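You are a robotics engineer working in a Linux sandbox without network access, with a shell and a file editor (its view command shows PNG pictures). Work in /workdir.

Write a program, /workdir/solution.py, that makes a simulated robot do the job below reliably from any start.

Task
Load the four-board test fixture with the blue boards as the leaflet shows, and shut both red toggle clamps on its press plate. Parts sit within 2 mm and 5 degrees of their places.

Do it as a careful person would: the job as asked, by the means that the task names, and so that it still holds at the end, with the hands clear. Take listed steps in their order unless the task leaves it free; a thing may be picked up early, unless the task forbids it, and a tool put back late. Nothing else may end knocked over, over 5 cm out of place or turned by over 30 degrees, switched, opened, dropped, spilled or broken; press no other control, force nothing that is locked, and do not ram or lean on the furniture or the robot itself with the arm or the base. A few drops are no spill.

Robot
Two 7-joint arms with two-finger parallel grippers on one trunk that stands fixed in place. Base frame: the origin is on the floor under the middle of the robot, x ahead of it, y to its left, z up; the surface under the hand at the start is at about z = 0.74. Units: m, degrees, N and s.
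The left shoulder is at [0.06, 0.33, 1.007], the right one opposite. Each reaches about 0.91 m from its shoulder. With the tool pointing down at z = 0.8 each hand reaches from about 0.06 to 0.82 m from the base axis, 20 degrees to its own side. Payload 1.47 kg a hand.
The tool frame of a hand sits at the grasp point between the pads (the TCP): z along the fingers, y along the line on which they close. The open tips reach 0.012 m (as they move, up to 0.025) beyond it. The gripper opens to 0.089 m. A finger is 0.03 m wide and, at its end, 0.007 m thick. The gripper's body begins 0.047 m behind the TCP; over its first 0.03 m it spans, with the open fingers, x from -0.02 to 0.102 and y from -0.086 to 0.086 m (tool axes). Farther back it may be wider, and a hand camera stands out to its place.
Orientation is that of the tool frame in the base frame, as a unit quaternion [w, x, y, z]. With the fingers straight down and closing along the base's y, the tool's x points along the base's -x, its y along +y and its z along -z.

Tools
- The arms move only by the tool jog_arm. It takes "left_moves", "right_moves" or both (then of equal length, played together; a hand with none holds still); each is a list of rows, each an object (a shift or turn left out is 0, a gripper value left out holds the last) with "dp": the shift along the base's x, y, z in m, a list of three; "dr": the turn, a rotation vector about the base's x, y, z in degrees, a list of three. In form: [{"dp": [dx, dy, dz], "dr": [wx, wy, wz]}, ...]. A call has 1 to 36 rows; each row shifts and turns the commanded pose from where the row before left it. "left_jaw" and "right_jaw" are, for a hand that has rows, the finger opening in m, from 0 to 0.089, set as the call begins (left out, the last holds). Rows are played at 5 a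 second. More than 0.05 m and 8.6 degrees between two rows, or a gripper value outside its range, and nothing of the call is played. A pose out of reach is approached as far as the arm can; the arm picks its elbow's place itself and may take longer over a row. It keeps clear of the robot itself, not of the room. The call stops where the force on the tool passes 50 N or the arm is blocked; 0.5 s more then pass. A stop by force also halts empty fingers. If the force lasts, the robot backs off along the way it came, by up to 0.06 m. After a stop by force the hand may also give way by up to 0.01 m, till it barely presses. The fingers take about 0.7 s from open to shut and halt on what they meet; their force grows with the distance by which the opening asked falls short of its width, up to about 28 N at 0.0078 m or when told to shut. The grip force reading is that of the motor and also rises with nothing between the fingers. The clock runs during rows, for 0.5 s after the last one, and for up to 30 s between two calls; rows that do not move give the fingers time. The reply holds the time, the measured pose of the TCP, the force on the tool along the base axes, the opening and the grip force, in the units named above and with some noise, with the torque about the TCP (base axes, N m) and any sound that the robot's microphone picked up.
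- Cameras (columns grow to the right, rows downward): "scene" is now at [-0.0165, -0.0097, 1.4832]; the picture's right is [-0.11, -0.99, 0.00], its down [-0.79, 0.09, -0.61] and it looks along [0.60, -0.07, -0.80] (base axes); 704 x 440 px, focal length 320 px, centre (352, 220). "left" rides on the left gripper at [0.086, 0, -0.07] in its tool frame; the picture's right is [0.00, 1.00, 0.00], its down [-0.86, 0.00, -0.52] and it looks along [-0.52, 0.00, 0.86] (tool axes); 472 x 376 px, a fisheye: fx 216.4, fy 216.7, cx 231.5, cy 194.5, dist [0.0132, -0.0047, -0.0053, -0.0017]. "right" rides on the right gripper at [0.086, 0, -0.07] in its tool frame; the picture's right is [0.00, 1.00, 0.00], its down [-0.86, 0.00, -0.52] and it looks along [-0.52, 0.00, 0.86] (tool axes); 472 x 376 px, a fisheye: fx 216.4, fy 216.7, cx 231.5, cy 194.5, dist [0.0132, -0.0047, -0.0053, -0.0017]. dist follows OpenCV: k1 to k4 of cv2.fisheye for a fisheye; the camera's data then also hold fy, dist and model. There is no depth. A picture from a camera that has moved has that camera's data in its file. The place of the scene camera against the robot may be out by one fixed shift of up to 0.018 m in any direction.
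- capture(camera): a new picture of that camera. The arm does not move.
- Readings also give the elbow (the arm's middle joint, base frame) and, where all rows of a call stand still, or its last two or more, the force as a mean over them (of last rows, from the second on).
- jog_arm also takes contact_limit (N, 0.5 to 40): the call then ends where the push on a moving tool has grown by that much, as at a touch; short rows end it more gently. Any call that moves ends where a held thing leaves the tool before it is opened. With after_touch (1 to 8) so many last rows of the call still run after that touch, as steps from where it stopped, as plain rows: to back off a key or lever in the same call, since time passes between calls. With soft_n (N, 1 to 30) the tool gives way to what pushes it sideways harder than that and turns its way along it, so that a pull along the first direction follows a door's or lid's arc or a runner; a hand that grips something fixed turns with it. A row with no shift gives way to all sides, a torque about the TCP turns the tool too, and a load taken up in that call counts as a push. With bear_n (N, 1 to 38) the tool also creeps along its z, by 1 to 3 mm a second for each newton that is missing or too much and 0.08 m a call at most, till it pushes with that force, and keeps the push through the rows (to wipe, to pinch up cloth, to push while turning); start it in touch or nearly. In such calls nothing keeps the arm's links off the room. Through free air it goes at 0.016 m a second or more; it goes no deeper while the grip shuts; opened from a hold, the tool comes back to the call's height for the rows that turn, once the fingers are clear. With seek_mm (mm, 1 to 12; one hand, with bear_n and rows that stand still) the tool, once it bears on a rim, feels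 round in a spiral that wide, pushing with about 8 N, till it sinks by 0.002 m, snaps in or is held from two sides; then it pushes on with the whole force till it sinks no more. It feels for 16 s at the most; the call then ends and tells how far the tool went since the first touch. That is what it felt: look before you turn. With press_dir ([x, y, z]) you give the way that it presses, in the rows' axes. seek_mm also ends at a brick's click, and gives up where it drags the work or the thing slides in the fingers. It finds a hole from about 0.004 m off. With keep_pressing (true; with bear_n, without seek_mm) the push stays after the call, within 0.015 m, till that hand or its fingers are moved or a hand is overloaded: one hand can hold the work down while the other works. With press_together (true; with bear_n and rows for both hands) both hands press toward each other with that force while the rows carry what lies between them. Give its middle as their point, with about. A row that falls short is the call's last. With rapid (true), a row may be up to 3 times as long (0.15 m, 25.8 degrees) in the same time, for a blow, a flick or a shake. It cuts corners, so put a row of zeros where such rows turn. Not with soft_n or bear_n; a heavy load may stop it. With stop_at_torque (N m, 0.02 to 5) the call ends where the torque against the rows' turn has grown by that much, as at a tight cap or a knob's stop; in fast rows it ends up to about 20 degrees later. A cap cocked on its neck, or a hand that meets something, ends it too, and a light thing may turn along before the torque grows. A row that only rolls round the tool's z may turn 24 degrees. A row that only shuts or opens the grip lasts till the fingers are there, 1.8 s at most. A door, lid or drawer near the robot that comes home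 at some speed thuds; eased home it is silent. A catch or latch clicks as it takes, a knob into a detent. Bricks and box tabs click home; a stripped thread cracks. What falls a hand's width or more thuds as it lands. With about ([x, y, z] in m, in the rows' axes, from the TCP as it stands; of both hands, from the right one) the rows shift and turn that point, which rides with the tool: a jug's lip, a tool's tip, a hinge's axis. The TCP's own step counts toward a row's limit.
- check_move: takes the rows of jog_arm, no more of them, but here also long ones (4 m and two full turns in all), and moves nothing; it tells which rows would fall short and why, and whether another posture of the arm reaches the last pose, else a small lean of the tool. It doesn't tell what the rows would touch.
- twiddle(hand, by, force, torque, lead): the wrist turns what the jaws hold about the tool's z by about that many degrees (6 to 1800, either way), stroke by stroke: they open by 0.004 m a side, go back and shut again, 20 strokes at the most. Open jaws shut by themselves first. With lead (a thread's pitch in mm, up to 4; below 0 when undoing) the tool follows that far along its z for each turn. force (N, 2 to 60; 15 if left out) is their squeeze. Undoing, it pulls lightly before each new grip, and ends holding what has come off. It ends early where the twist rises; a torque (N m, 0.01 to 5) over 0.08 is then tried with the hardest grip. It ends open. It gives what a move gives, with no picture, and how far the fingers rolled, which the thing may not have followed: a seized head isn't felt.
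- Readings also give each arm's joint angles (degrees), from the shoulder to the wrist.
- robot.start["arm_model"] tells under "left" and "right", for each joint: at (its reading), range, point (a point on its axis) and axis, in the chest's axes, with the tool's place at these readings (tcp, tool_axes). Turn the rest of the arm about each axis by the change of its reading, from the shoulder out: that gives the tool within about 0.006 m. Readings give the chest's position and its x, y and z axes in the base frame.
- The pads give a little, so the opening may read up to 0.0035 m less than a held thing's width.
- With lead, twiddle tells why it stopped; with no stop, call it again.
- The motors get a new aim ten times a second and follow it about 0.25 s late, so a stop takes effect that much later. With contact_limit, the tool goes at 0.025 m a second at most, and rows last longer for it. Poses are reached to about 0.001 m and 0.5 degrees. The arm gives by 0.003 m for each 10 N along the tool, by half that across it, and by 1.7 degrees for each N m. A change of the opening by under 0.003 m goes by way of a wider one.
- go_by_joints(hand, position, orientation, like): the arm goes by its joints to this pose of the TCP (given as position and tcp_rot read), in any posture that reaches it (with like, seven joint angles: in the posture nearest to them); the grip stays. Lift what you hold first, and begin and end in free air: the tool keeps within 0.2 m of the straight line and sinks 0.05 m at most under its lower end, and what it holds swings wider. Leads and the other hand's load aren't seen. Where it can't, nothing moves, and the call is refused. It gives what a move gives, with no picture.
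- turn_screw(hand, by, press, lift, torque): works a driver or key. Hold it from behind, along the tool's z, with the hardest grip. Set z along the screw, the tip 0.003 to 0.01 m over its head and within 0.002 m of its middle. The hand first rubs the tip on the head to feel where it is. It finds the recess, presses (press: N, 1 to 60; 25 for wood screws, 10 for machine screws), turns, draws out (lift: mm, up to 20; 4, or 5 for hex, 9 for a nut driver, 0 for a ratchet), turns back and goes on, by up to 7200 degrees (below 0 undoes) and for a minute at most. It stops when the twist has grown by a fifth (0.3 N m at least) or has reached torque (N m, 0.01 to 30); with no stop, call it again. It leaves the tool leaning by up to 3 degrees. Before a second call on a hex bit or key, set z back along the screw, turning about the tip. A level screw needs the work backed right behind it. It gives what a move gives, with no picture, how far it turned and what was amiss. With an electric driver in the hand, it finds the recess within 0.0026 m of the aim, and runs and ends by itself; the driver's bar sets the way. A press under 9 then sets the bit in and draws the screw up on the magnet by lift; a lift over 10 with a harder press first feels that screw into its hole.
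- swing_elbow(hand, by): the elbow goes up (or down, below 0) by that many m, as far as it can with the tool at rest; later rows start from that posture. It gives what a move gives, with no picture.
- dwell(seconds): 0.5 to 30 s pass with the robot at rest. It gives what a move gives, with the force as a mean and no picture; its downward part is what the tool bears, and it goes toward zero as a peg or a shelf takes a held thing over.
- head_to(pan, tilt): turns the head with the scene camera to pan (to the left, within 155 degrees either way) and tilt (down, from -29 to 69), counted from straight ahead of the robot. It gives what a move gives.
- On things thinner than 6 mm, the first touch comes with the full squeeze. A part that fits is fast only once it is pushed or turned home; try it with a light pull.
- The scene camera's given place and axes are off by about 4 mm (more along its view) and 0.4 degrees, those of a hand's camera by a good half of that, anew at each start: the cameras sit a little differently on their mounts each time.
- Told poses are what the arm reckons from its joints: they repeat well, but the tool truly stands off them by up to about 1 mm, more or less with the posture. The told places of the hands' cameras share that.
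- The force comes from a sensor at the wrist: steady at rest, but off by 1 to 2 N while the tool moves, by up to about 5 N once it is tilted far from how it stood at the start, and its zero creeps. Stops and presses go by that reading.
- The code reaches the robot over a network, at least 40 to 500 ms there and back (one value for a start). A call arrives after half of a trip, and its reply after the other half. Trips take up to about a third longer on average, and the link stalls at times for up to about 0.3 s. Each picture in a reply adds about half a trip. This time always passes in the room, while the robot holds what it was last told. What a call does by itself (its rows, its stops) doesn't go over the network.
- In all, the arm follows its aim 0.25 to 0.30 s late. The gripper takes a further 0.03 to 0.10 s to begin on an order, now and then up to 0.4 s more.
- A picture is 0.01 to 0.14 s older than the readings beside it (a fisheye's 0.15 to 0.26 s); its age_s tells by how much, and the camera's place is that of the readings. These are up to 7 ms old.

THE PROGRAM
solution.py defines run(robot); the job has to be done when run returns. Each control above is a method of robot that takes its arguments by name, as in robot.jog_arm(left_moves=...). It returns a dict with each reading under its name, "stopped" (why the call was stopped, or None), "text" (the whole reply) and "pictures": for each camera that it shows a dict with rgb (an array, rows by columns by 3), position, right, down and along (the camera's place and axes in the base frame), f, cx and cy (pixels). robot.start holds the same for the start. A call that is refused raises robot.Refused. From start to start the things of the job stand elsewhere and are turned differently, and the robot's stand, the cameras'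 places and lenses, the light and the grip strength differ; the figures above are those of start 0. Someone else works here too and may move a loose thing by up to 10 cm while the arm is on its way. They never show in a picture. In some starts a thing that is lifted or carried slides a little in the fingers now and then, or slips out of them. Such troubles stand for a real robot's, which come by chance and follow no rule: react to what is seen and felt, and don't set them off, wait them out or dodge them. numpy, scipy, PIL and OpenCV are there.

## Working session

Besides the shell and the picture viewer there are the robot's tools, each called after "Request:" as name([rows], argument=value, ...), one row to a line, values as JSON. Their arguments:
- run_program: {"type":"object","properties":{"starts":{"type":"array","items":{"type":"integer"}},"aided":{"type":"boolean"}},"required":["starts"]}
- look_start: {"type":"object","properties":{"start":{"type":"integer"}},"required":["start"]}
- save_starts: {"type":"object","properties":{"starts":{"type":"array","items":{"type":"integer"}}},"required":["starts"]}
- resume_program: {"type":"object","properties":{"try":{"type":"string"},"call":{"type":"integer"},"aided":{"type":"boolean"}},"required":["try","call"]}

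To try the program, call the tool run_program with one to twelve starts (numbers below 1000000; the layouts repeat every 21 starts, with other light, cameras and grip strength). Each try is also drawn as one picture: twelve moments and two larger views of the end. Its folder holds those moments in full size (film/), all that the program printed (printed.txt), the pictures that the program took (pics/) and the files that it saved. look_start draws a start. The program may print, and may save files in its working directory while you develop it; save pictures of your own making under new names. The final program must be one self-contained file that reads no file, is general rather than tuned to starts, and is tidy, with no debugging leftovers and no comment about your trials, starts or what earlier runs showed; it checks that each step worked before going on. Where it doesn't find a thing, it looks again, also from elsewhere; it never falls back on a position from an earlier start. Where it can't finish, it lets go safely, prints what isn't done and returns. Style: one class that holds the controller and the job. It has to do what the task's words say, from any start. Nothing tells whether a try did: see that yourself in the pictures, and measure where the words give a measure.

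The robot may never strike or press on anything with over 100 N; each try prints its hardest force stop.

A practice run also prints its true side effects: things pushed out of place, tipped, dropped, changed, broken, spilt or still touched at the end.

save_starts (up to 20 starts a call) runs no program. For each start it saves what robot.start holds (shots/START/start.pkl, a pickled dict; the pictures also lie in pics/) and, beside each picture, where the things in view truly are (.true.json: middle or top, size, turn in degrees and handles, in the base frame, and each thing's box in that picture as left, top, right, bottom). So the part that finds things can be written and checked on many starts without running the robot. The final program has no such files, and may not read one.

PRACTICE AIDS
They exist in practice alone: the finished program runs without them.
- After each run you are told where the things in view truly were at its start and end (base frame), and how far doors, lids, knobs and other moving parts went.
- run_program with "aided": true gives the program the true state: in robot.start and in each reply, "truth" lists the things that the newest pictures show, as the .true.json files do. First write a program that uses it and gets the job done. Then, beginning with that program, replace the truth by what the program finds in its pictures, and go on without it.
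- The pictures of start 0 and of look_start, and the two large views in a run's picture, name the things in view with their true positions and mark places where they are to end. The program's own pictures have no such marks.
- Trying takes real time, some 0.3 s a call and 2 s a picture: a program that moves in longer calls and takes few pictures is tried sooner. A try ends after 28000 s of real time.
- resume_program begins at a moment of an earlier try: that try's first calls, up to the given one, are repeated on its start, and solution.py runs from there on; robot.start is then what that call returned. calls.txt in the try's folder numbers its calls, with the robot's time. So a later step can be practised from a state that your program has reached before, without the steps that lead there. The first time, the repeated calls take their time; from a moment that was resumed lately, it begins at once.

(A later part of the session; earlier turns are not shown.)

```bash
cd /workdir && cat src/d_arm.py src/e_find.py
```

```text
# ------------------------------------------------------------------ the arms

def make_arm(description, chest):
    axes = unit(np.array(description['axis'], float)) @ chest[:3, :3].T
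    points = apply(chest, description['point'])
    return SimpleNamespace(
        at=np.radians(description['at']), limits=np.radians(description['range']), axes=axes, points=points,
        cross=np.cross(np.eye(3), axes[:, None]), shoulder=points[0],
        tool=chest @ pose(description['tcp'], np.array(description['tool_axes'], float).T))


def forward(arm, joints):
    """For rows of joint angles: the tool's poses, and the axes and points of the joints."""
    frames = np.tile(np.eye(4), (len(joints), 1, 1))
    axes, points = np.zeros((2, len(joints), 7, 3))
    for k in range(7):
        axes[:, k] = frames[:, :3, :3] @ arm.axes[k]
        points[:, k] = frames[:, :3, :3] @ arm.points[k] + frames[:, :3, 3]
        angle, cross = (joints[:, k] - arm.at[k])[:, None, None], arm.cross[k]
        step = np.tile(np.eye(4), (len(joints), 1, 1))
        step[:, :3, :3] += np.sin(angle) * cross + (1 - np.cos(angle)) * (cross @ cross)
        step[:, :3, 3] = arm.points[k] - step[:, :3, :3] @ arm.points[k]
        frames = frames @ step
    return frames @ arm.tool, axes, points


def nudge(arm, joints, targets, free=np.ones(7)):
    """The least step of the free joints (radians) toward the poses, and how far off the tool was before it."""
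    frames, axes, points = forward(arm, joints)
    spin = Rotation.from_matrix(targets[:, :3, :3] @ frames[:, :3, :3].transpose(0, 2, 1)).as_rotvec()
    miss = np.c_[targets[:, :3, 3] - frames[:, :3, 3], 0.3 * spin]
    slope = np.concatenate([np.cross(axes, frames[:, None, :3, 3] - points), 0.3 * axes], 2) * free[:, None]
    step = (slope @ np.linalg.solve(slope.transpose(0, 2, 1) @ slope + 1e-4 * np.eye(6), miss[..., None]))[..., 0]
    return step / np.maximum(1, np.abs(step).max(1, keepdims=True) / 0.4), np.linalg.norm(miss, axis=1)


def leeway(arm, joints):
    """How far the joints stay within their comfortable bounds (degrees), and the links off the room (mm)."""
    elbow, _, wrist, flange = np.moveaxis(forward(arm, np.radians(joints))[2][:, 3:], 1, 0)
    links = np.stack([(elbow + 3 * wrist) / 4, wrist, (wrist + flange) / 2, flange], 1)
    peaks = np.linalg.norm(links[:, :, None] - arm.peaks, axis=-1).min((1, 2))
    room = np.c_[elbow[:, 1] - arm.fence - 0.135, wrist[:, 1] - arm.fence - 0.115, peaks - 0.092,
                 wrist[:, 2] - BENCH_HEIGHT - 0.11]
    return np.c_[joints[:, 3] - 35, 160 - joints[:, 3], 100 - np.abs(joints[:, 4]), joints[:, 5] - 5,
                 166 - np.abs(joints[:, 6]), 100 - np.abs(joints[:, 0]), 1000 * room]


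def solve(arm, targets, slack=0):
    """Joint angles (degrees) that reach the poses with the elbow up, and their strain (inf: out of bounds)."""
    targets = np.asarray(targets)
    wrists = targets[:, :3, 3] - 0.25 * targets[:, :3, 2] - arm.shoulder
    joints = np.tile(np.radians([0.0, 20, 0, 95, 0, 65, 0]), (len(targets), 1))
    joints[:, 0] = np.arctan2(wrists[:, 1], wrists[:, 0]) * np.sign(arm.axes[0, 2])
    local = np.einsum('nji,nj->ni', forward(arm, joints)[0][:, :3, :3], targets[:, :3, 0])
    joints[:, 6] = np.arctan2(local[:, 1], local[:, 0]) * np.sign(arm.axes[6] @ arm.tool[:3, 2])
    for _ in range(18):
        step, miss = nudge(arm, joints, targets, np.arange(7) != 2)
        joints += step
        joints[:, 3] = np.clip(joints[:, 3], np.radians(28), np.radians(175))
    joints = (np.degrees(joints) + 180) % 360 - 180
    spare = leeway(arm, joints)
    strain = (np.clip(1 - spare / 25, 0, None) ** 2).sum(1)
    return joints, np.where((miss < 5e-4) & (spare.min(1) > -slack), strain, np.inf)


def follow(arm, joints, tools):
    """The joint angles (degrees) through which the robot, moving them as little as it can, takes the tool."""
    joints, result = np.radians([joints]), []
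    for tool in tools:
        for _ in range(3):
            joints = joints + nudge(arm, joints, tool[None])[0]
        result.append(np.degrees(joints[0]))
    return np.array(result)


def unfold(arm, tools, level):
    """Tool poses, turned by level, as rows of position, tilt (a rotation vector) and roll the way the wrist can go."""
    frames = np.array(tools) @ level
    axes = np.cross(-UP, frames[:, :3, 2])
    tilts = unit(axes) * np.arctan2(np.linalg.norm(axes, axis=1), -frames[:, 2, 2])[:, None]
    rest = DOWN[:3, :3] @ Rotation.from_rotvec(-tilts).as_matrix() @ frames[:, :3, :3]
    rolls = np.arctan2(rest[:, 1, 0], rest[:, 0, 0])
    wrist = np.radians(solve(arm, tools)[0][:, 6]) * np.sign(arm.axes[6] @ arm.tool[:3, 2])
    rolls += 2 * np.pi * np.round((wrist - wrist[0] - rolls + rolls[0]) / (2 * np.pi))
    return np.c_[frames[:, :3, 3], tilts, rolls]


def stretch(first, last, level, step, degrees):
    """Evenly spaced tool poses from after the first unfolded pose to the last."""
    change = last - first
    angle = np.degrees(np.linalg.norm(change[3:6]) + abs(change[6]))
    count = int(np.ceil(max(np.linalg.norm(change[:3]) / step, angle / degrees, 1e-6)))
    states = first + np.outer(np.arange(1, count + 1) / count, change)
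    frames = np.tile(np.eye(4), (count, 1, 1))
    frames[:, :3, 3] = states[:, :3]
    frames[:, :3, :3] = (Rotation.from_rotvec(states[:, 3:6]).as_matrix() @ DOWN[:3, :3]
                         @ Rotation.from_rotvec(states[:, 6:] * UP).as_matrix())
    return list(frames @ level.T)


# ------------------------------------------------------------------ keeping clear

HOVER = 0.045
CORNERS = np.array([(x, y, z) for x in SIDES for y in SIDES for z in SIDES], float)
EXITS = [UP] + [UP + slope * turn('z', a)[:3, 0] for slope in (0.35, 0.8) for a in range(0, 360, 45)]


def solid(boxes, wire=False):
    """Boxes as arrays, with their corners or, for a wire frame, with points along their edges too."""
    points = [apply(middle, CORNERS * half) for middle, half in boxes]
    if wire:
        points += [apply(middle, outline(box(*half), ANY, 0.01)[:, :3]) for middle, half in boxes]
    points = np.vstack(points)
    return SimpleNamespace(into=np.array([inverse(middle)[:3] for middle, _ in boxes]).transpose(1, 0, 2),
                           halves=np.array([half for _, half in boxes], np.float32).T[..., None],
                           points=np.vstack([points.T, np.ones(len(points))]).astype(np.float32))


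def distance(body, frame, other):
    """The least distance, along a box's axes, from the body's points at this pose to the other's boxes."""
    local = ((other.into.reshape(-1, 4) @ frame).astype(np.float32) @ body.points).reshape(3, -1, body.points.shape[1])
    local = np.abs(local, out=local)
    local -= other.halves
    return float(local.max(0).min())


def clearance(tool, body, room):
    return min(distance(body, tool, room), distance(room, inverse(tool), body))


def underside(frame, body):
    return (frame[2] @ body.points).min()


def tightness(spare):
    return 2.5 * max(0, 1 - spare / 0.008) ** 2 if spare > 0.001 else np.inf


def under(point, boxes, margin):
    """Whether the point, seen from above, lies in one of the boxes."""
    return hidden(np.array([point - UP * 0.3]), point + UP * 0.1, placed(np.eye(4), boxes, margin))[0]


def gripper(width, load=()):
    return solid([*finger_boxes(width), *PALM, *WRIST, *load], wire=True)


def open_exits(arm, tool):
    """The ways up from the pose along which the arm stays within its bounds."""
    strains = solve(arm, [shift(*way * HOVER) @ tool for way in EXITS], slack=6)[1]
    return [way for way, strain in zip(EXITS, strains) if np.isfinite(strain)] or EXITS


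def way_out(tool, body, room, rise, exits=EXITS):
    """The steepest way up from the pose that stays clear: its direction, and its least clearance."""
    best = UP, -np.inf
    for way in exits:
        spare = np.inf
        for height in np.arange(0.015, rise + 0.01, 0.015):
            spare = min(spare, clearance(shift(*way * height) @ tool, body, room))
            if spare < best[1]:
                break
        if spare > best[1] + 0.001:
            best = way, spare
        if spare > 0.008:
            break
    return best


def route(arm, start, goal, body, room, floor, in_hand=None, pace=0.035, detour=None):
    """The lowest clear way between two poses that stays above the floor, as rows of poses; None if there is none.

    A held thing that is level at both ends stays level. The detour is a shift to begin with, if that is possible.
    """
    level = np.eye(4)
    if in_hand is not None and max(lean(start @ in_hand), lean(goal @ in_hand)) < 20:
        level = pose(rotation=in_hand[:3, :3]) @ DOWN
    ends = [(end[:3, 3], clearance(end, body, room) - 0.001) for end in (start, goal)]
    lowest = floor + max(end[2, 3] - underside(end, body) for end in (start, goal))
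    first, last = unfold(arm, [start, goal], level)
    outs = [way_out(end, body, room, 0.12, open_exits(arm, end))[0] for end in (start, goal)]
    front = np.array([-0.12, 0, 0, 0, 0, 0, 0])
    excused = 0 if np.isfinite(solve(arm, [start], slack=4)[1][0]) else 6

    def clear(a, b, margin):
        return all(clearance(tool, body, room) > min(
            margin, *(spare + max(0, np.linalg.norm(tool[:2, 3] - at[:2]) - 0.03) / 10 for at, spare in ends))
            for tool in stretch(a, b, level, 0.012, 7))

    def ways():
        near = (np.abs(last - first) < (0.05, 0.05, 1, 0.5, 0.5, 1, 0.7)).all()
        if near or (detour is None and min(first[2], last[2]) > lowest):
            yield first, last
        for height in lowest + np.array([0, 0.015, 0.03, 0.05, 0.07, 0.1, 0.13, 0.17, 0.22]):
            a, b = (end + np.r_[out * max(height - end[2], 0), 0, 0, 0, 0] for end, out in zip((first, last), outs))
            if detour is not None:
                yield first, a, a + np.r_[detour, 0, 0, 0, 0], b, last
                yield first, a, np.r_[a[:3] + detour, b[3:]], b, last
            for middle in ([], [np.r_[a[:3], b[3:]]], [b + front], [a + front], [a + front, b + front]):
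                yield first, a, *middle, b, last

    for margin, way in ((margin, way) for margin in (0.012, 0.006, 0.003) for way in ways()):
        legs = [(a, b) for a, b in zip(way, way[1:]) if np.abs(b - a).max() > 1e-4]
        if all(clear(a, b, margin) for a, b in legs):
            rows = [tool for a, b in legs for tool in stretch(a, b, level, pace, 8) + stretch(b, b, level, 1, 1)] + [goal]
            joints, strain = solve(arm, rows[min(excused, len(rows) - 1):], slack=8)
            if np.isfinite(strain).all() and np.abs(np.diff(joints, axis=0)).max(initial=0) < 45:
                return rows
    return None


def viewpoint(point, away, spin):
    """The tool's pose with this orientation that shows the point in the free part of its camera's picture."""
    return shift(*point - apply(spin @ CAMERA, away * unit(np.array([0, -0.22, 1])))) @ spin


# ------------------------------------------------------------------ finding the parts

LYING = (0.01, 0.01, 0.002, 0.5, 0.5, 5)
LOOSE = (0.01, 0.01, 0.008, 10, 10, 5)
TUMBLED = (0.015, 0.015, 0.015, 12, 12, 8)
STANDING = (0.003, 0.003, 0.001, 0.2, 0.2, 2)
FIXED = (0.0015, 0.0015, 0.0007, 0.15, 0.15, 0.4)
IN_HAND = (0.003, 0.003, 0.003, 4, 4, 3)
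UPRIGHT = (0.002, 0.002, 0.0003, 0.1, 0.1, 0.01)
FALLEN = (0.004, 0.004, 0.006, 4, 4, 0.01)
PINCHED = (0.0002, 0.001, 0.002, 2, 0.2, 0.01)
CELL = 0.003


def plan_view(view, height):
    """The picture as a map of the plane at this height: its points, and its colours against those of the mat."""
    points = np.stack(np.meshgrid(np.arange(0.1, 1.0, CELL), np.arange(-0.8, 0.8, CELL), [height]), -1)[:, :, 0]
    pixels = project(view, points)
    inside = in_picture(view, pixels)
    colours = sample(view.rgb, pixels)
    green = inside & (2 * colours[..., 1] - colours[..., 0] - colours[..., 2] > 0.12)
    mat = np.median(colours[green], 0) if green.any() else np.ones(3)
    return points, np.where(inside[..., None], colours / mat, 1.0)


def spread(mask, size):
    return cv2.GaussianBlur(mask.astype(np.float32), (0, 0), size / CELL)


def colour_spots(model, view, height):
    """Places at this height where the colours suggest the part, the likeliest first."""
    points, colours = plan_view(view, height)
    red, green, blue = np.moveaxis(colours / (colours.mean(2, keepdims=True) + 0.1), 2, 0)
    light = colours.mean(2)
    if model is BOARD:
        mask = ndimage.binary_closing((blue - green > 0.2) & (blue - red > 0.1), np.ones((11, 11)))
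        score = spread(mask, 0.016) - spread(mask, 0.05)
    elif model is NEST:
        brown = (red - green > 0.35) & (red - blue > 0.35)
        score = 3 * spread((light < 0.6) & (red - blue < 0.3), 0.012) * (spread(brown, 0.035) - 0.3)
    elif model is PLATE:
        pale = (blue - green > 0.04) & (blue - red > -0.04) & (blue - green < 0.3) & (light > 0.7)
        score = 4 * spread(light < 0.7, 0.018) * (spread(pale, 0.035) - 0.2)
    elif model is HOLDER:
        score = spread(light < 0.7, 0.016) - 1.5 * spread(light < 0.7, 0.05)
    else:
        redness = np.maximum(red - green - np.maximum(green - blue, 0), 0)
        score = spread(redness, 0.005) - spread(redness, 0.02)
    peaks = (score == ndimage.maximum_filter(score, 15)) & (score > 0.1)
    spots = points[peaks][np.argsort(-score[peaks])]
    return spots[in_sight(view, spots)]


def settle(model, guesses, views, radius, freedom, blockers=(), tries=3, reaches=(3, 3, 2, 2, 1.5), besides=()):
    """The best fit near the guessed poses that is none of the poses besides."""
    def new(frame):
        return all(gap(frame, other)[0] > 0.008 for other in besides)

    starts = [frame for _, frame in sweep(model, guesses, views, radius, blockers) if new(frame)][:tries]
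    fits = [fit(model, frame, views, freedom, reaches, blockers) for frame in starts]
    return max((found for found in fits if new(found.frame)), key=lambda found: found.quality,
               default=SimpleNamespace(frame=guesses[0], quality=0.0, count=0))


def settle_tumbled(model, spot, view, blockers, besides):
    """The best fit of a part that may lie tilted and on other things, on the line of sight to a spot on the bench."""
    def varied(frame, rises, tilts, turns):
        mark = apply(frame, model.mark * UP)
        sight = view.frame[:3, 3] - mark
        leans = [shift()] + [turn('z', a) @ turn('x', tilt) @ turn('z', -a)
                             for tilt, step in tilts for a in range(0, 360, step)]
        return [shift(*mark + sight * rise / sight[2]) @ tilted @ pose(rotation=frame[:3, :3]) @ turn('z', a)
                @ shift(z=-model.mark) for rise in rises for tilted in leans for a in turns]

    guesses = varied(shift(*spot), (0.005, 0.03, 0.055), ((20, 60), (42, 30)), range(0, 360, 15))
    best = settle(model, guesses, [view], 0.026, TUMBLED, blockers, 12, (8, 6, 4, 3, 3, 2, 2, 1.5), besides)
    for _ in range(2):
        guesses = varied(best.frame, (-0.012, 0, 0.012), ((8, 60),), (-5, 0, 5))
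        found = settle(model, guesses, [view], 0.01, TUMBLED, blockers, 5, (4, 3, 3, 2, 2, 1.5), besides)
        best = max(best, found, key=lambda result: result.quality)
    return best


def changed(before, after, points):
    """How surely the colour at these points differs between two pictures from one place, from 0 to 1."""
    old, new = (cv2.GaussianBlur(view.rgb, (0, 0), 1) for view in (before, after))
    slope = np.linalg.norm(np.gradient(old, axis=(0, 1)), axis=(0, 3))
    old, new = sample(np.dstack([old, slope]), project(before, points)), sample(new, project(after, points))
    return np.clip((np.linalg.norm(new - old[:, :3], axis=1) - 0.6 * old[:, 3] - 0.06) / 0.12, 0, 1)


def post_leads(pairs, near, ground, screens, explained, step=0.005):
    """Poses of a post near this place that fit what has changed within the pairs of views, the likeliest first."""
    ticks = np.arange(-0.2, 0.2, step)
    grid = np.stack(np.meshgrid(near[0] + ticks, near[1] + ticks, BENCH_HEIGHT + np.arange(0, 0.125, step),
                                indexing='ij'), -1)
    points, ends = grid.reshape(-1, 3), ground(grid[:, :, 0].reshape(-1, 3)) + 0.005 * UP
    votes, seen, leads = 0, 1, []
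    for before, after in pairs:
        eye = after.frame[:3, 3]
        shows = in_sight(after, points, screens) & ~hidden(2 * points - eye, eye, explained)
        votes, seen = votes + shows * changed(before, after, points), seen + shows
    volume = (votes / seen).reshape(grid.shape[:3])
    for way in [UP] + [(turn('z', a) @ turn('y', tilt))[:3, 2] for tilt in (90, 70, 50) for a in range(0, 360, 10)]:
        spots = ends[:, None] + np.outer(np.linspace(0.002, 0.066, 9), way)
        score = ndimage.map_coordinates(volume, (spots - points[0]).T / step, order=1).mean(0)
        score -= 0.05 * (0.1 < way[2] < 0.9)
        leads += [(score[k], post_along(ends[k] + way * (POST_LENGTH / 2 - 0.005 * way[2]), way))
                  for k in np.argsort(-score)[:3]]
    return [frame for _, frame in sorted(leads, key=lambda lead: -lead[0])]
```

```bash
cd /workdir && sed -n 1,470p src/f_job.py
```

```text
# ------------------------------------------------------------------ the controller and the job

HANDS = ('left', 'right')
WIDE = 0.089
CLOSE_UP = 0.14
MOST_TROUBLES = 16
TRIALS = [shift(0.0013 * x, 0.0013 * y) for x, y in ((0, 0), (0, 0), (1, 0), (-1, 0), (0, 1), (0, -1), (2, 0), (-2, 0))]
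PARKING = {hand: shift(0.34, side * 0.35, 1.06) @ turn('x', 180) for hand, side in zip(HANDS, (1, -1))}
ROUND_THE_BENCH = [(0, -0.22), (-0.28, -0.25), (-0.42, -0.1), (-0.27, 0.03), (0, 0), (0.27, 0.05), (0.42, -0.1),
                   (0.28, -0.25)]


class FixtureLoader:
    """Loads the fixture with one hand at a time while the other is parked. A step that fails raises RuntimeError."""

    def __init__(self, robot):
        self.robot, self.readings = robot, robot.start
        chest = pose(robot.start['chest position'], np.array(robot.start['chest axes'], float).T)
        self.arms = {hand: make_arm(robot.start['arm_model'][hand], chest) for hand in HANDS}
        self.mounts = {camera: np.eye(4) for camera in (*HANDS, 'scene')}
        self.aims = {hand: self.tool(hand) for hand in HANDS}
        self.heard = ''
        self.hand = None
        self.held = None
        self.fixture = None
        self.fixture_by = {}
        self.levers = {side: CLAMP_OPEN for side in SIDES}
        self.things = []
        self.lost = []
        self.overviews = {}
        self.references = []
        self.inspected = True

    # ---- readings and moves

    def call(self, control, **arguments):
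        try:
            reply = getattr(self.robot, control)(**arguments)
        except self.robot.Refused as refusal:
            raise RuntimeError(f'{control} was refused: {refusal}') from refusal
        if 'left_position' in reply:
            self.readings = reply
        self.heard += str(reply.get('heard', ''))
        return reply

    def tool(self, hand=None):
        hand = hand or self.hand
        w, x, y, z = self.readings[f'{hand}_tcp_rot']
        return pose(self.readings[f'{hand}_position'], Rotation.from_quat((x, y, z, w)).as_matrix())

    def width(self, hand=None):
        return self.readings[f'{hand or self.hand}_grip_width']

    def force(self):
        return np.array(self.readings[f'{self.hand}_contact_force'], float)

    def joints(self):
        return np.array(self.readings[f'{self.hand}_joint angles'], float)

    def play(self, poses, jaw=None, **options):
        """Moves the working hand through the poses, one a row; tells why it stopped early, or None.

        Rows count from the commanded pose, which is tracked here: it is steadier than the measured one.
        """
        hand = self.hand
        if jaw is not None:
            options[f'{hand}_jaw'] = jaw
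        for first in range(0, len(poses), 36):
            part = poses[first:first + 36]
            options[f'{hand}_moves'] = [{'dp': (b[:3, 3] - a[:3, 3]).tolist(), 'dr': rotation_between(a, b).tolist()}
                                        for a, b in zip([self.aims[hand], *part], part)]
            stopped = self.call('jog_arm', **options)['stopped']
            astray = stopped or 'bear_n' in options or gap(part[-1], self.tool())[0] > 0.01
            self.aims[hand] = self.tool() if astray else part[-1]
            if self.held and self.width() < 0.5 * self.held.grasp.width:
                thing, self.held = self.held, None
                thing.frame = self.tool() @ thing.in_hand
                self.lose(thing)
                raise RuntimeError(f'the {thing.model.name} slipped out of the fingers')
            if astray:
                return stopped or 'it fell short'
        return None

    def move(self, *goals, step=0.02, **options):
        """Moves the working hand on straight lines through the goals, with a short rest at each."""
        poses = []
        for a, b in zip([self.aims[self.hand], *goals], goals):
            count = int(np.ceil(max(gap(a, b)[0] / step, gap(a, b)[1] / 5, 1e-6)))
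            poses += [blend(a, b, (k + 1) / count) for k in range(count)] + [b]
        return self.play(poses, **options)

    def set_jaw(self, opening):
        self.play([self.aims[self.hand]] * 2, opening)

    def raise_elbow(self):
        self.call('swing_elbow', hand=self.hand, by=0.15)
        self.aims[self.hand] = self.tool()

    def reset_posture(self, hand):
        x, y, z, w = Rotation.from_matrix(PARKING[hand][:3, :3]).as_quat()
        self.call('go_by_joints', hand=hand, position=PARKING[hand][:3, 3].tolist(), orientation=[w, x, y, z],
                  like=solve(self.arm(hand), [PARKING[hand]])[0][0].tolist())
        self.aims[hand] = self.tool(hand)

    def use(self, hand):
        """Makes this the working hand (or none), after parking the one that worked before."""
        if self.hand not in (hand, None):
            self.travel(PARKING[self.hand], WIDE)
            if np.abs(solve(self.arm(), [PARKING[self.hand]])[0][0] - self.joints()).max() > 20:
                self.reset_posture(self.hand)
        self.hand = hand
        if hand in self.fixture_by:
            self.adopt(self.fixture_by[hand])

    def adopt(self, fixture):
        """Takes this as the fixture's pose and moves all that is known along: each arm reckons a little differently."""
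        for thing in self.things:
            thing.frame = fixture @ inverse(self.fixture) @ thing.frame
        self.fixture = fixture

    # ---- what is in the way

    def known(self, model):
        return [thing for thing in self.things if thing.model is model]

    def on_fixture(self, thing):
        return clearance(thing.frame, solid(thing.model.bulk, wire=True), solid(placed(self.fixture, [LOAD_SPACE]))) < 0

    def clamps(self, without=None):
        boxes = []
        for side, angle in self.levers.items():
            boxes += clamp_boxes(side, angle < CLAMP_OPEN / 2)
            if side != without:
                boxes += placed(lever_frame(side, angle), LEVER.bulk)
        return placed(self.fixture, boxes)

    def bulks(self, without=None):
        return [body for thing in self.things if thing is not without for body in placed(thing.frame, thing.model.bulk)]

    def room(self, hand, without=None, lever=None):
        parked = placed(PARKING[HANDS[hand == 'left']], [box(0.13, 0.13, (-0.45, 0.04))])
        return solid(placed(self.fixture, STATION) + self.clamps(lever) + self.bulks(without or self.held) + parked)

    def arm(self, hand=None):
        """The hand's arm, with the fence and the tops of the things that its links have to keep off."""
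        fence, peaks = -1.0, np.zeros((1, 3))
        if self.fixture is not None:
            fence = apply(self.fixture, (FENCE_DISTANCE, 0, 0))[1]
            peaks = np.array([apply(middle, half * UP) for middle, half in self.clamps() + self.bulks(self.held)])
        return SimpleNamespace(**vars(self.arms[hand or self.hand]), fence=fence, peaks=peaks)

    def screens(self, thing=None):
        """The boxes that may hide this thing, or the fixture, from a camera."""
        return self.clamps() + placed(self.fixture, [box(0.158, 0.083, (-FIXTURE_HEIGHT, -0.002))]) + self.bulks(thing)

    def floor(self):
        """The height above which a hand travels; it is greater while a part may stand anywhere."""
        return self.fixture[2, 3] + (0.085 if self.lost else 0.033)

    def way(self, hand, start, goal, width, thing=None, in_hand=None):
        """Rows of poses for this hand with this load, or None. A post is not carried along the fixture's back edge."""
        arm, room = self.arm(hand), self.room(hand, thing)
        if thing is None:
            return route(arm, start, goal, gripper(width), room, self.floor())
        behind = (inverse(self.fixture) @ start)[1, 3] - BUSHES[0][1]
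        detour = -behind * self.fixture[:3, 1] if thing.model is POST and behind > 0.015 else None
        return route(arm, start, goal, gripper(width, placed(in_hand, thing.model.bulk)), room, self.floor(), in_hand,
                     0.01 if thing.model is POST else 0.02, detour)

    def travel(self, goal, jaw=None):
        """Takes the working hand round everything to the goal, raising its elbow where that would stray."""
        hand, arm = self.hand, self.arm()
        rows = self.way(hand, self.aims[hand], goal, max(self.width(), jaw or 0), self.held,
                        self.held and self.held.in_hand)
        if rows is None:
            raise RuntimeError(f'the {hand} hand has no clear way')

        def easy_rows():
            return np.r_[leeway(arm, follow(arm, self.joints(), rows)).min(1) < -10, True].argmax()

        while rows:
            if easy_rows() < min(len(rows), 3):
                self.raise_elbow()
            count = max(1, easy_rows())
            stopped = self.play(rows[:count], jaw)
            if stopped:
                raise RuntimeError(f'the {hand} hand did not get there: {stopped}')
            rows = rows[count:]
        now, upright = leeway(arm, np.array([self.joints(), solve(arm, [goal])[0][0]])).min(1)
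        if now < min(10, upright - 10):
            self.raise_elbow()
        if gap(self.tool(), goal)[0] > 0.006:
            raise RuntimeError(f'the {hand} hand did not get there')
        self.aims[hand] = blend(goal, self.tool(), 0.5)

    # ---- looking

    def view_of(self, camera, picture):
        blockers = []
        for hand in HANDS:
            own = finger_boxes(self.width(hand)) + PALM
            blockers += placed(self.tool(hand), own if hand == camera else own + WRIST, 0.0015)
        return make_view(picture, self.mounts[camera], blockers)

    def capture(self, camera=None):
        camera = camera or self.hand
        if self.held:
            self.held.frame = self.tool() @ self.held.in_hand
        return self.view_of(camera, self.call('capture', camera=camera)['pictures'][camera])

    def look_at(self, point, distance, hands=HANDS, unlike=(), slant=0):
        """A picture of the point from the easiest free place that differs from those of the given views."""
        options, body = [], gripper(WIDE)
        floor, screens = self.floor() if distance > CLOSE_UP else BENCH_HEIGHT, self.screens()
        aways = [distance] if distance > CLOSE_UP else distance + 0.025 * np.arange(4)
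        leans = [(0, tilt) for tilt in (-15, 0, 15, 30, 45)]
        leans += [(swing, tilt) for swing in (-70, -35, 35, 70) for tilt in (20, 40) if slant]
        for hand in hands:
            arm, room = self.arm(hand), self.room(hand)
            outward = heading(pose(rotation=np.outer(point - arm.shoulder, (1, 0, 0))))
            tools = [viewpoint(point, away, turn('z', outward + swing) @ turn('y', 180 - tilt) @ turn('z', roll))
                     for away in aways for swing, tilt in leans for roll in range(30, 331, 30)]
            for tool, strain in zip(tools, solve(arm, tools)[1]):
                if np.isfinite(strain) and clearance(tool, body, room) > 0.018 and underside(tool, body) > floor:
                    eye, (way, angle) = tool @ CAMERA, gap(self.tool(hand), tool)
                    steepness = np.degrees(np.arccos(unit(eye[:3, 3] - point)[2])) - slant
                    cost = strain + 2 * way + angle / 200 + (steepness / (25 if slant else 45)) ** 2
                    cost += 0.7 * (hand != self.hand) + 3 * hidden(point[None] + 0.02 * UP, eye[:3, 3], screens)[0]
                    cost += 30 * (np.linalg.norm(eye[:3, 3] - point) - distance)
                    for apart, turned in (gap(eye, view.frame) for view in unlike):
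                        cost += 6 * max(0, 1 - apart / distance) if slant else 3 * (turned < 75 and apart < 0.8 * distance)
                    options.append((cost, hand, tool))
        for _, hand, tool in sorted(options, key=lambda option: option[0])[:10]:
            if self.way(hand, self.tool(hand), tool, WIDE):
                self.use(hand)
                self.travel(tool, WIDE)
                return self.capture()
        return None

    def look_round(self, point, distance, slant, hands=HANDS):
        """Up to three pictures of the point, from different sides and at about this slant."""
        views = []
        for _ in range(3):
            views += filter(None, [self.look_at(point, distance, hands, views, slant)])
        return views

    def find_fixture(self):
        """Finds the fixture roughly by its two red levers."""
        for pan, tilt in ((0, 48), (-12, 40), (12, 40), (0, 58)):
            self.call('head_to', pan=pan, tilt=tilt)
            view = self.capture('scene')
            grip = apply(lever_frame(1, CLAMP_OPEN), 0.0625 * UP)
            spots = colour_spots(LEVER, view, FIXTURE_TOP + grip[2])[:14]
            fits = []
            for left, right in ((a, b) for a in spots for b in spots if abs(a[1] - b[1] - 2 * grip[0]) < 0.04):
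                angle = np.degrees(np.arctan2(*(right - left)[1::-1]))
                guesses = [shift(*(left + right)[:2] / 2, FIXTURE_TOP) @ turn('z', angle + a) for a in range(-4, 5, 2)]
                fits.append(settle(FIXTURE, guesses, [view], 0.02, LYING))
            best = max(fits, key=lambda found: found.quality, default=None)
            if best and best.quality > 0.3:
                self.adopt(best.frame)
                return view
        raise RuntimeError('the fixture was not found')

    def find_leaflet(self, views):
        """Finds the leaflet that stands behind the fixture, so as to keep clear of it."""
        self.things = [thing for thing in self.things if thing.model is not LEAFLET]
        guesses = [self.fixture @ shift(x, 0.125, -FIXTURE_HEIGHT) @ turn('z', angle)
                   for x in np.arange(-0.16, 0.17, 0.08) for angle in range(-10, 11, 2)]
        found = settle(LEAFLET, guesses, views, 0.042, LYING, self.screens())
        self.things.append(SimpleNamespace(model=LEAFLET, frame=found.frame, seat=None))

    def calibrate(self, hand):
        """Measures the fixture from several sides, and with it the true place of the hand's camera on its mount."""
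        views, places = [], []
        for away in (0.26, 0.2, 0.24, 0.28, 0.22, 0.25):
            view = self.look_at(self.fixture[:3, 3], away, [hand], views)
            if view is None:
                continue
            guesses = [self.fixture @ turn('z', angle) for angle in range(-3, 4)]
            found = settle(FIXTURE, guesses, [view], 0.016 if views else 0.03, (0.01, 0.01, 0.01, 0.5, 0.5, 3), tries=5)
            if found.quality < 0.75:
                continue
            if not views:
                self.adopt(shift(*found.frame[:2, 3], FIXTURE_TOP) @ turn('z', heading(found.frame)))
            views.append(view)
            places.append(found.frame[:3, 3] - self.fixture[:3, 3])
            if len(views) >= 3:
                slopes = np.vstack([np.c_[np.eye(3)[:, :2], -view.told[:3, :3]] for view in views])
                x, y, *mount = np.linalg.solve(slopes.T @ slopes + 0.03 * np.eye(5), slopes.T @ np.ravel(places))
                for view in views:
                    view.frame = view.told @ pose(mount)
                found = fit(FIXTURE, shift(x, y) @ self.fixture, views, (0.005, 0.005, 3e-5, 0.005, 0.005, 1),
                            (3, 3, 2, 2, 1.5), mount_freedom=(0.004, 0.004, 0.004, 0.5, 0.5, 0.5))
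                if found.quality > 0.85:
                    self.adopt(found.frame)
                    self.fixture_by[hand], self.mounts[hand] = found.frame, pose(mount) @ found.mount
                    for view in views:
                        view.frame = view.told @ self.mounts[hand]
                    return views
        raise RuntimeError(f'the {hand} camera does not show the fixture clearly')

    # ---- searching for parts

    def lose(self, thing):
        self.things = [other for other in self.things if other is not thing]
        self.lost.append(thing)

    def note(self, model, frame):
        """Adds a thing that was found; the posts come with their holder."""
        self.things.append(SimpleNamespace(model=model, frame=frame, seat=None))
        if len(self.known(model)) == model.count:
            self.lost = [thing for thing in self.lost if thing.model is not model]
        if model is HOLDER:
            for socket in SOCKETS:
                self.note(POST, frame @ socket)

    def leads(self, model, view, level):
        """Places this high above the bench where the view suggests a part of this kind; those not yet taken first."""
        height = self.fixture[2, 3] - FIXTURE_HEIGHT + level
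        spots = colour_spots(model, view, height + model.mark)
        spots = spots[~hidden(spots, view.frame[:3, 3], [*self.clamps(), *placed(self.known(LEAFLET)[0].frame, LEAFLET.bulk)])]
        spots = spots[(np.abs(apply(inverse(self.fixture @ BENCH[0]), spots)[:, :2]) < BENCH[1][:2]).all(1)]
        taken = [body for thing in self.known(model) for body in placed(thing.frame, model.bulk, 0.006)]
        order = np.argsort(hidden(spots - (view.frame[:3, 3] - spots) / 3, view.frame[:3, 3], taken), kind='stable')
        return spots[order] - model.mark * UP

    def accept(self, model, found):
        if found.quality > 0.55 and found.count > 40 and lean(found.frame) < 70:
            self.note(model, found.frame)

    def spot(self, view, models=(BOARD, NEST, PLATE, HOLDER)):
        """Notes the parts of these kinds that the view shows lying flat on the bench and that were not known."""
        for model in models:
            for place in self.leads(model, view, 0)[:8] if len(self.known(model)) < model.count else ():
                taken = [body for thing in self.known(model) for body in placed(thing.frame, model.bulk)]
                taken += [] if model is BOARD else placed(self.fixture, STATION[1:]) + self.bulks()
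                if len(self.known(model)) < model.count and not under(place, taken, 0.006):
                    self.accept(model, settle(model, [shift(*place) @ turn('z', a) for a in model.turns], [view], 0.024,
                                              LOOSE if model is BOARD else LYING, self.screens(),
                                              besides=[thing.frame for thing in self.known(model)]))

    def spot_tumbled(self, view, model, near):
        """Notes a part of this kind that the view shows near this place, however it lies."""
        spots = [spot for spot in self.leads(model, view, 0) if np.linalg.norm(spot[:2] - near[:2]) < 0.2]
        screens = self.clamps() + placed(self.fixture, [box(0.158, 0.083, (-FIXTURE_HEIGHT, -0.002))])
        for spot in spots[:2]:
            if len(self.known(model)) < model.count:
                self.accept(model, settle_tumbled(model, spot, view, screens, [t.frame for t in self.known(model)]))

    def search(self, model):
        """Looks for the missing parts of this kind: where they were last, where the head sees some, then all over."""
        last = [np.r_[thing.frame[:2, 3], BENCH_HEIGHT + 0.02] for thing in self.lost if thing.model is model][-1:]

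        def places():
            yield from last * 2
            self.use(None)
            yield from self.leads(model, self.capture('scene'), 0)[:4]
            yield from apply(self.fixture, [(x, y, -FIXTURE_HEIGHT) for x, y in ROUND_THE_BENCH])

        views = []
        for place in places() if len(self.known(model)) < model.count else ():
            view = self.look_at(place, 0.26, unlike=views[-1:])
            if view:
                views.append(view)
                self.spot(view)
                if last or len(views) > 4:
                    self.spot_tumbled(view, model, place)
            if len(self.known(model)) == model.count:
                break

    def ground(self, points):
        """The points of the bench or of the fixture's top that lie under these."""
        beside = (np.abs(apply(inverse(self.fixture), points)[..., :2]) > BODY[1][:2] - 0.003).any(-1)
        return points * (1, 1, 0) + np.multiply.outer(self.fixture[2, 3] - FIXTURE_HEIGHT * beside, UP)

    def post_holes(self):
        """The poses of a post in the holder's sockets and in the bushes."""
        return ([holder.frame @ socket for holder in self.known(HOLDER) for socket in SOCKETS]
                + [self.fixture @ seat for seat in POST.seats])

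    def examine_post(self, guesses):
        """Looks from close by for a post at about these poses, and notes it if it is there."""
        middle = post_middle(guesses[0])
        thing = SimpleNamespace(model=POST, frame=guesses[0], seat=None)
        self.things.append(thing)
        try:
            views = self.look_round(middle, CLOSE_UP, 45 - lean(guesses[0]) / 3.6)
        finally:
            self.things.pop()
        guesses = guesses + [hole for hole in self.post_holes() if gap(hole, guesses[0])[0] < 0.03]
        guesses += [frame @ END_FOR_END for frame in guesses if lean(frame) > 45]
        found = views and settle(POST, guesses, views, 0.014, FALLEN, self.screens(), 6, (4, 3, 3, 2, 2, 1.5),
                                 [post.frame for post in self.known(POST)])
        if not found or found.quality < 0.3 or found.count < 30:
            return
        middle, way = post_middle(found.frame), found.frame[:3, 2]
        holes = [k for k, hole in enumerate(self.post_holes()) if np.linalg.norm(post_middle(hole) - middle) < 0.004]
        if lean(found.frame) < 10:
            self.note(POST, self.post_holes()[holes[0]] if holes else shift(*self.ground(middle)))
            self.things[-1].seat = holes[0] - len(SOCKETS) if holes and holes[0] >= len(SOCKETS) else None
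        elif abs(way[2]) < 0.12 and middle[2] - self.ground(middle)[2] < 0.011:
            self.note(POST, post_along(self.ground(middle) + 0.005 * UP, unit(way * (1, 1, 0))))
        else:
            self.note(POST, found.frame)

    def search_post(self):
        """Looks for a post that fell: where the scene has changed since the survey, and in the empty holes."""
        pairs, last = [], [thing.frame for thing in self.lost if thing.model is POST][-1]
        self.use('right')
        for before in self.references:
            if self.way(self.hand, self.tool(), before.told @ inverse(CAMERA), WIDE):
                self.travel(before.told @ inverse(CAMERA), WIDE)
                pairs.append((before, self.capture()))
        if not pairs:
            return
        posts = [post.frame for post in self.known(POST)]
        holes = [hole for hole in self.post_holes() if all(gap(hole, post)[0] > 0.008 for post in posts)]
        fits = [fit(POST, hole, [after for _, after in pairs], FIXED, (2, 1.5), self.screens()) for hole in holes]
        explained = [body for frame in posts + self.post_holes()[:2] for body in placed(frame, POST.bulk, 0.0025)]
        leads = post_leads(pairs, post_middle(last), self.ground, self.screens(), explained)
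        leads = [hole for hole, found in zip(holes, fits) if found.quality > 0.4] + leads
        for _ in range(3):
            if leads and len(self.known(POST)) == len(posts):
                near = [np.linalg.norm(post_middle(lead) - post_middle(leads[0])) < 0.03 for lead in leads]
                guesses = [lead for lead, close in zip(leads, near) if close]
                self.examine_post(guesses[:20] + [lead for lead in guesses[20:] if lean(lead) < 1][:1])
                leads = [lead for lead, close in zip(leads, near) if not close]

    # ---- checking the parts

    def measure(self, thing, view, freedom, radius, changes=(np.eye(4),)):
        """The thing's pose in the view, near where it is thought to be; None if it does not show there."""
        guesses = [thing.frame @ change for change in changes]
        found = settle(thing.model, guesses, [view], radius, freedom, self.screens(thing))
        return found.frame if found.quality > 0.5 and found.count > 20 else None

    def shows_post(self, post, view):
        return bool(view) and fit(POST, post.frame, [view], FIXED, (2, 1.5), self.screens(post)).quality > 0.45

    def seats_in(self, model, view):
        """The seats for this kind of part as the view shows them, else as last seen; the boards' go with the nest."""
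        base = self.known(NEST)[0] if model is BOARD else SimpleNamespace(model=FIXTURE, frame=self.fixture)
        found = settle(base.model, [base.frame], [view], 0.003, FIXED, self.screens(base))
        return [(found if found.quality > 0.5 and found.count > 40 else base).frame @ seat for seat in model.seats]

    def check_seat(self, thing, view):
        """Measures the thing and notes the seat in which it sits, if any; False if the view does not tell."""
        frame = self.measure(thing, view, IN_HAND, 0.005)
        if frame is None:
            return False
        fits = [np.less(gap(frame, seat), (0.0018, 2.5)).all() for seat in self.seats_in(thing.model, view)]
        thing.frame, thing.seat = frame, fits.index(True) if any(fits) else None
        return True

    def confirm_seats(self, things):
        """Looks at the things from up to three sides till each is seen in a seat; one that never shows is lost."""
        views, seen = [], []
        while things and len(views) < 3:
            views.append(self.look_at(self.fixture[:3, 3], 0.21, unlike=views))
            if views[-1] is None:
                raise RuntimeError('there is no place from which to look at the fixture')
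            seen += [thing for thing in things if self.check_seat(thing, views[-1])]
            things = [thing for thing in things if thing.seat is None or all(thing is not other for other in seen)]
        for thing in things:
            if all(thing is not other for other in seen):
                self.lose(thing)
```

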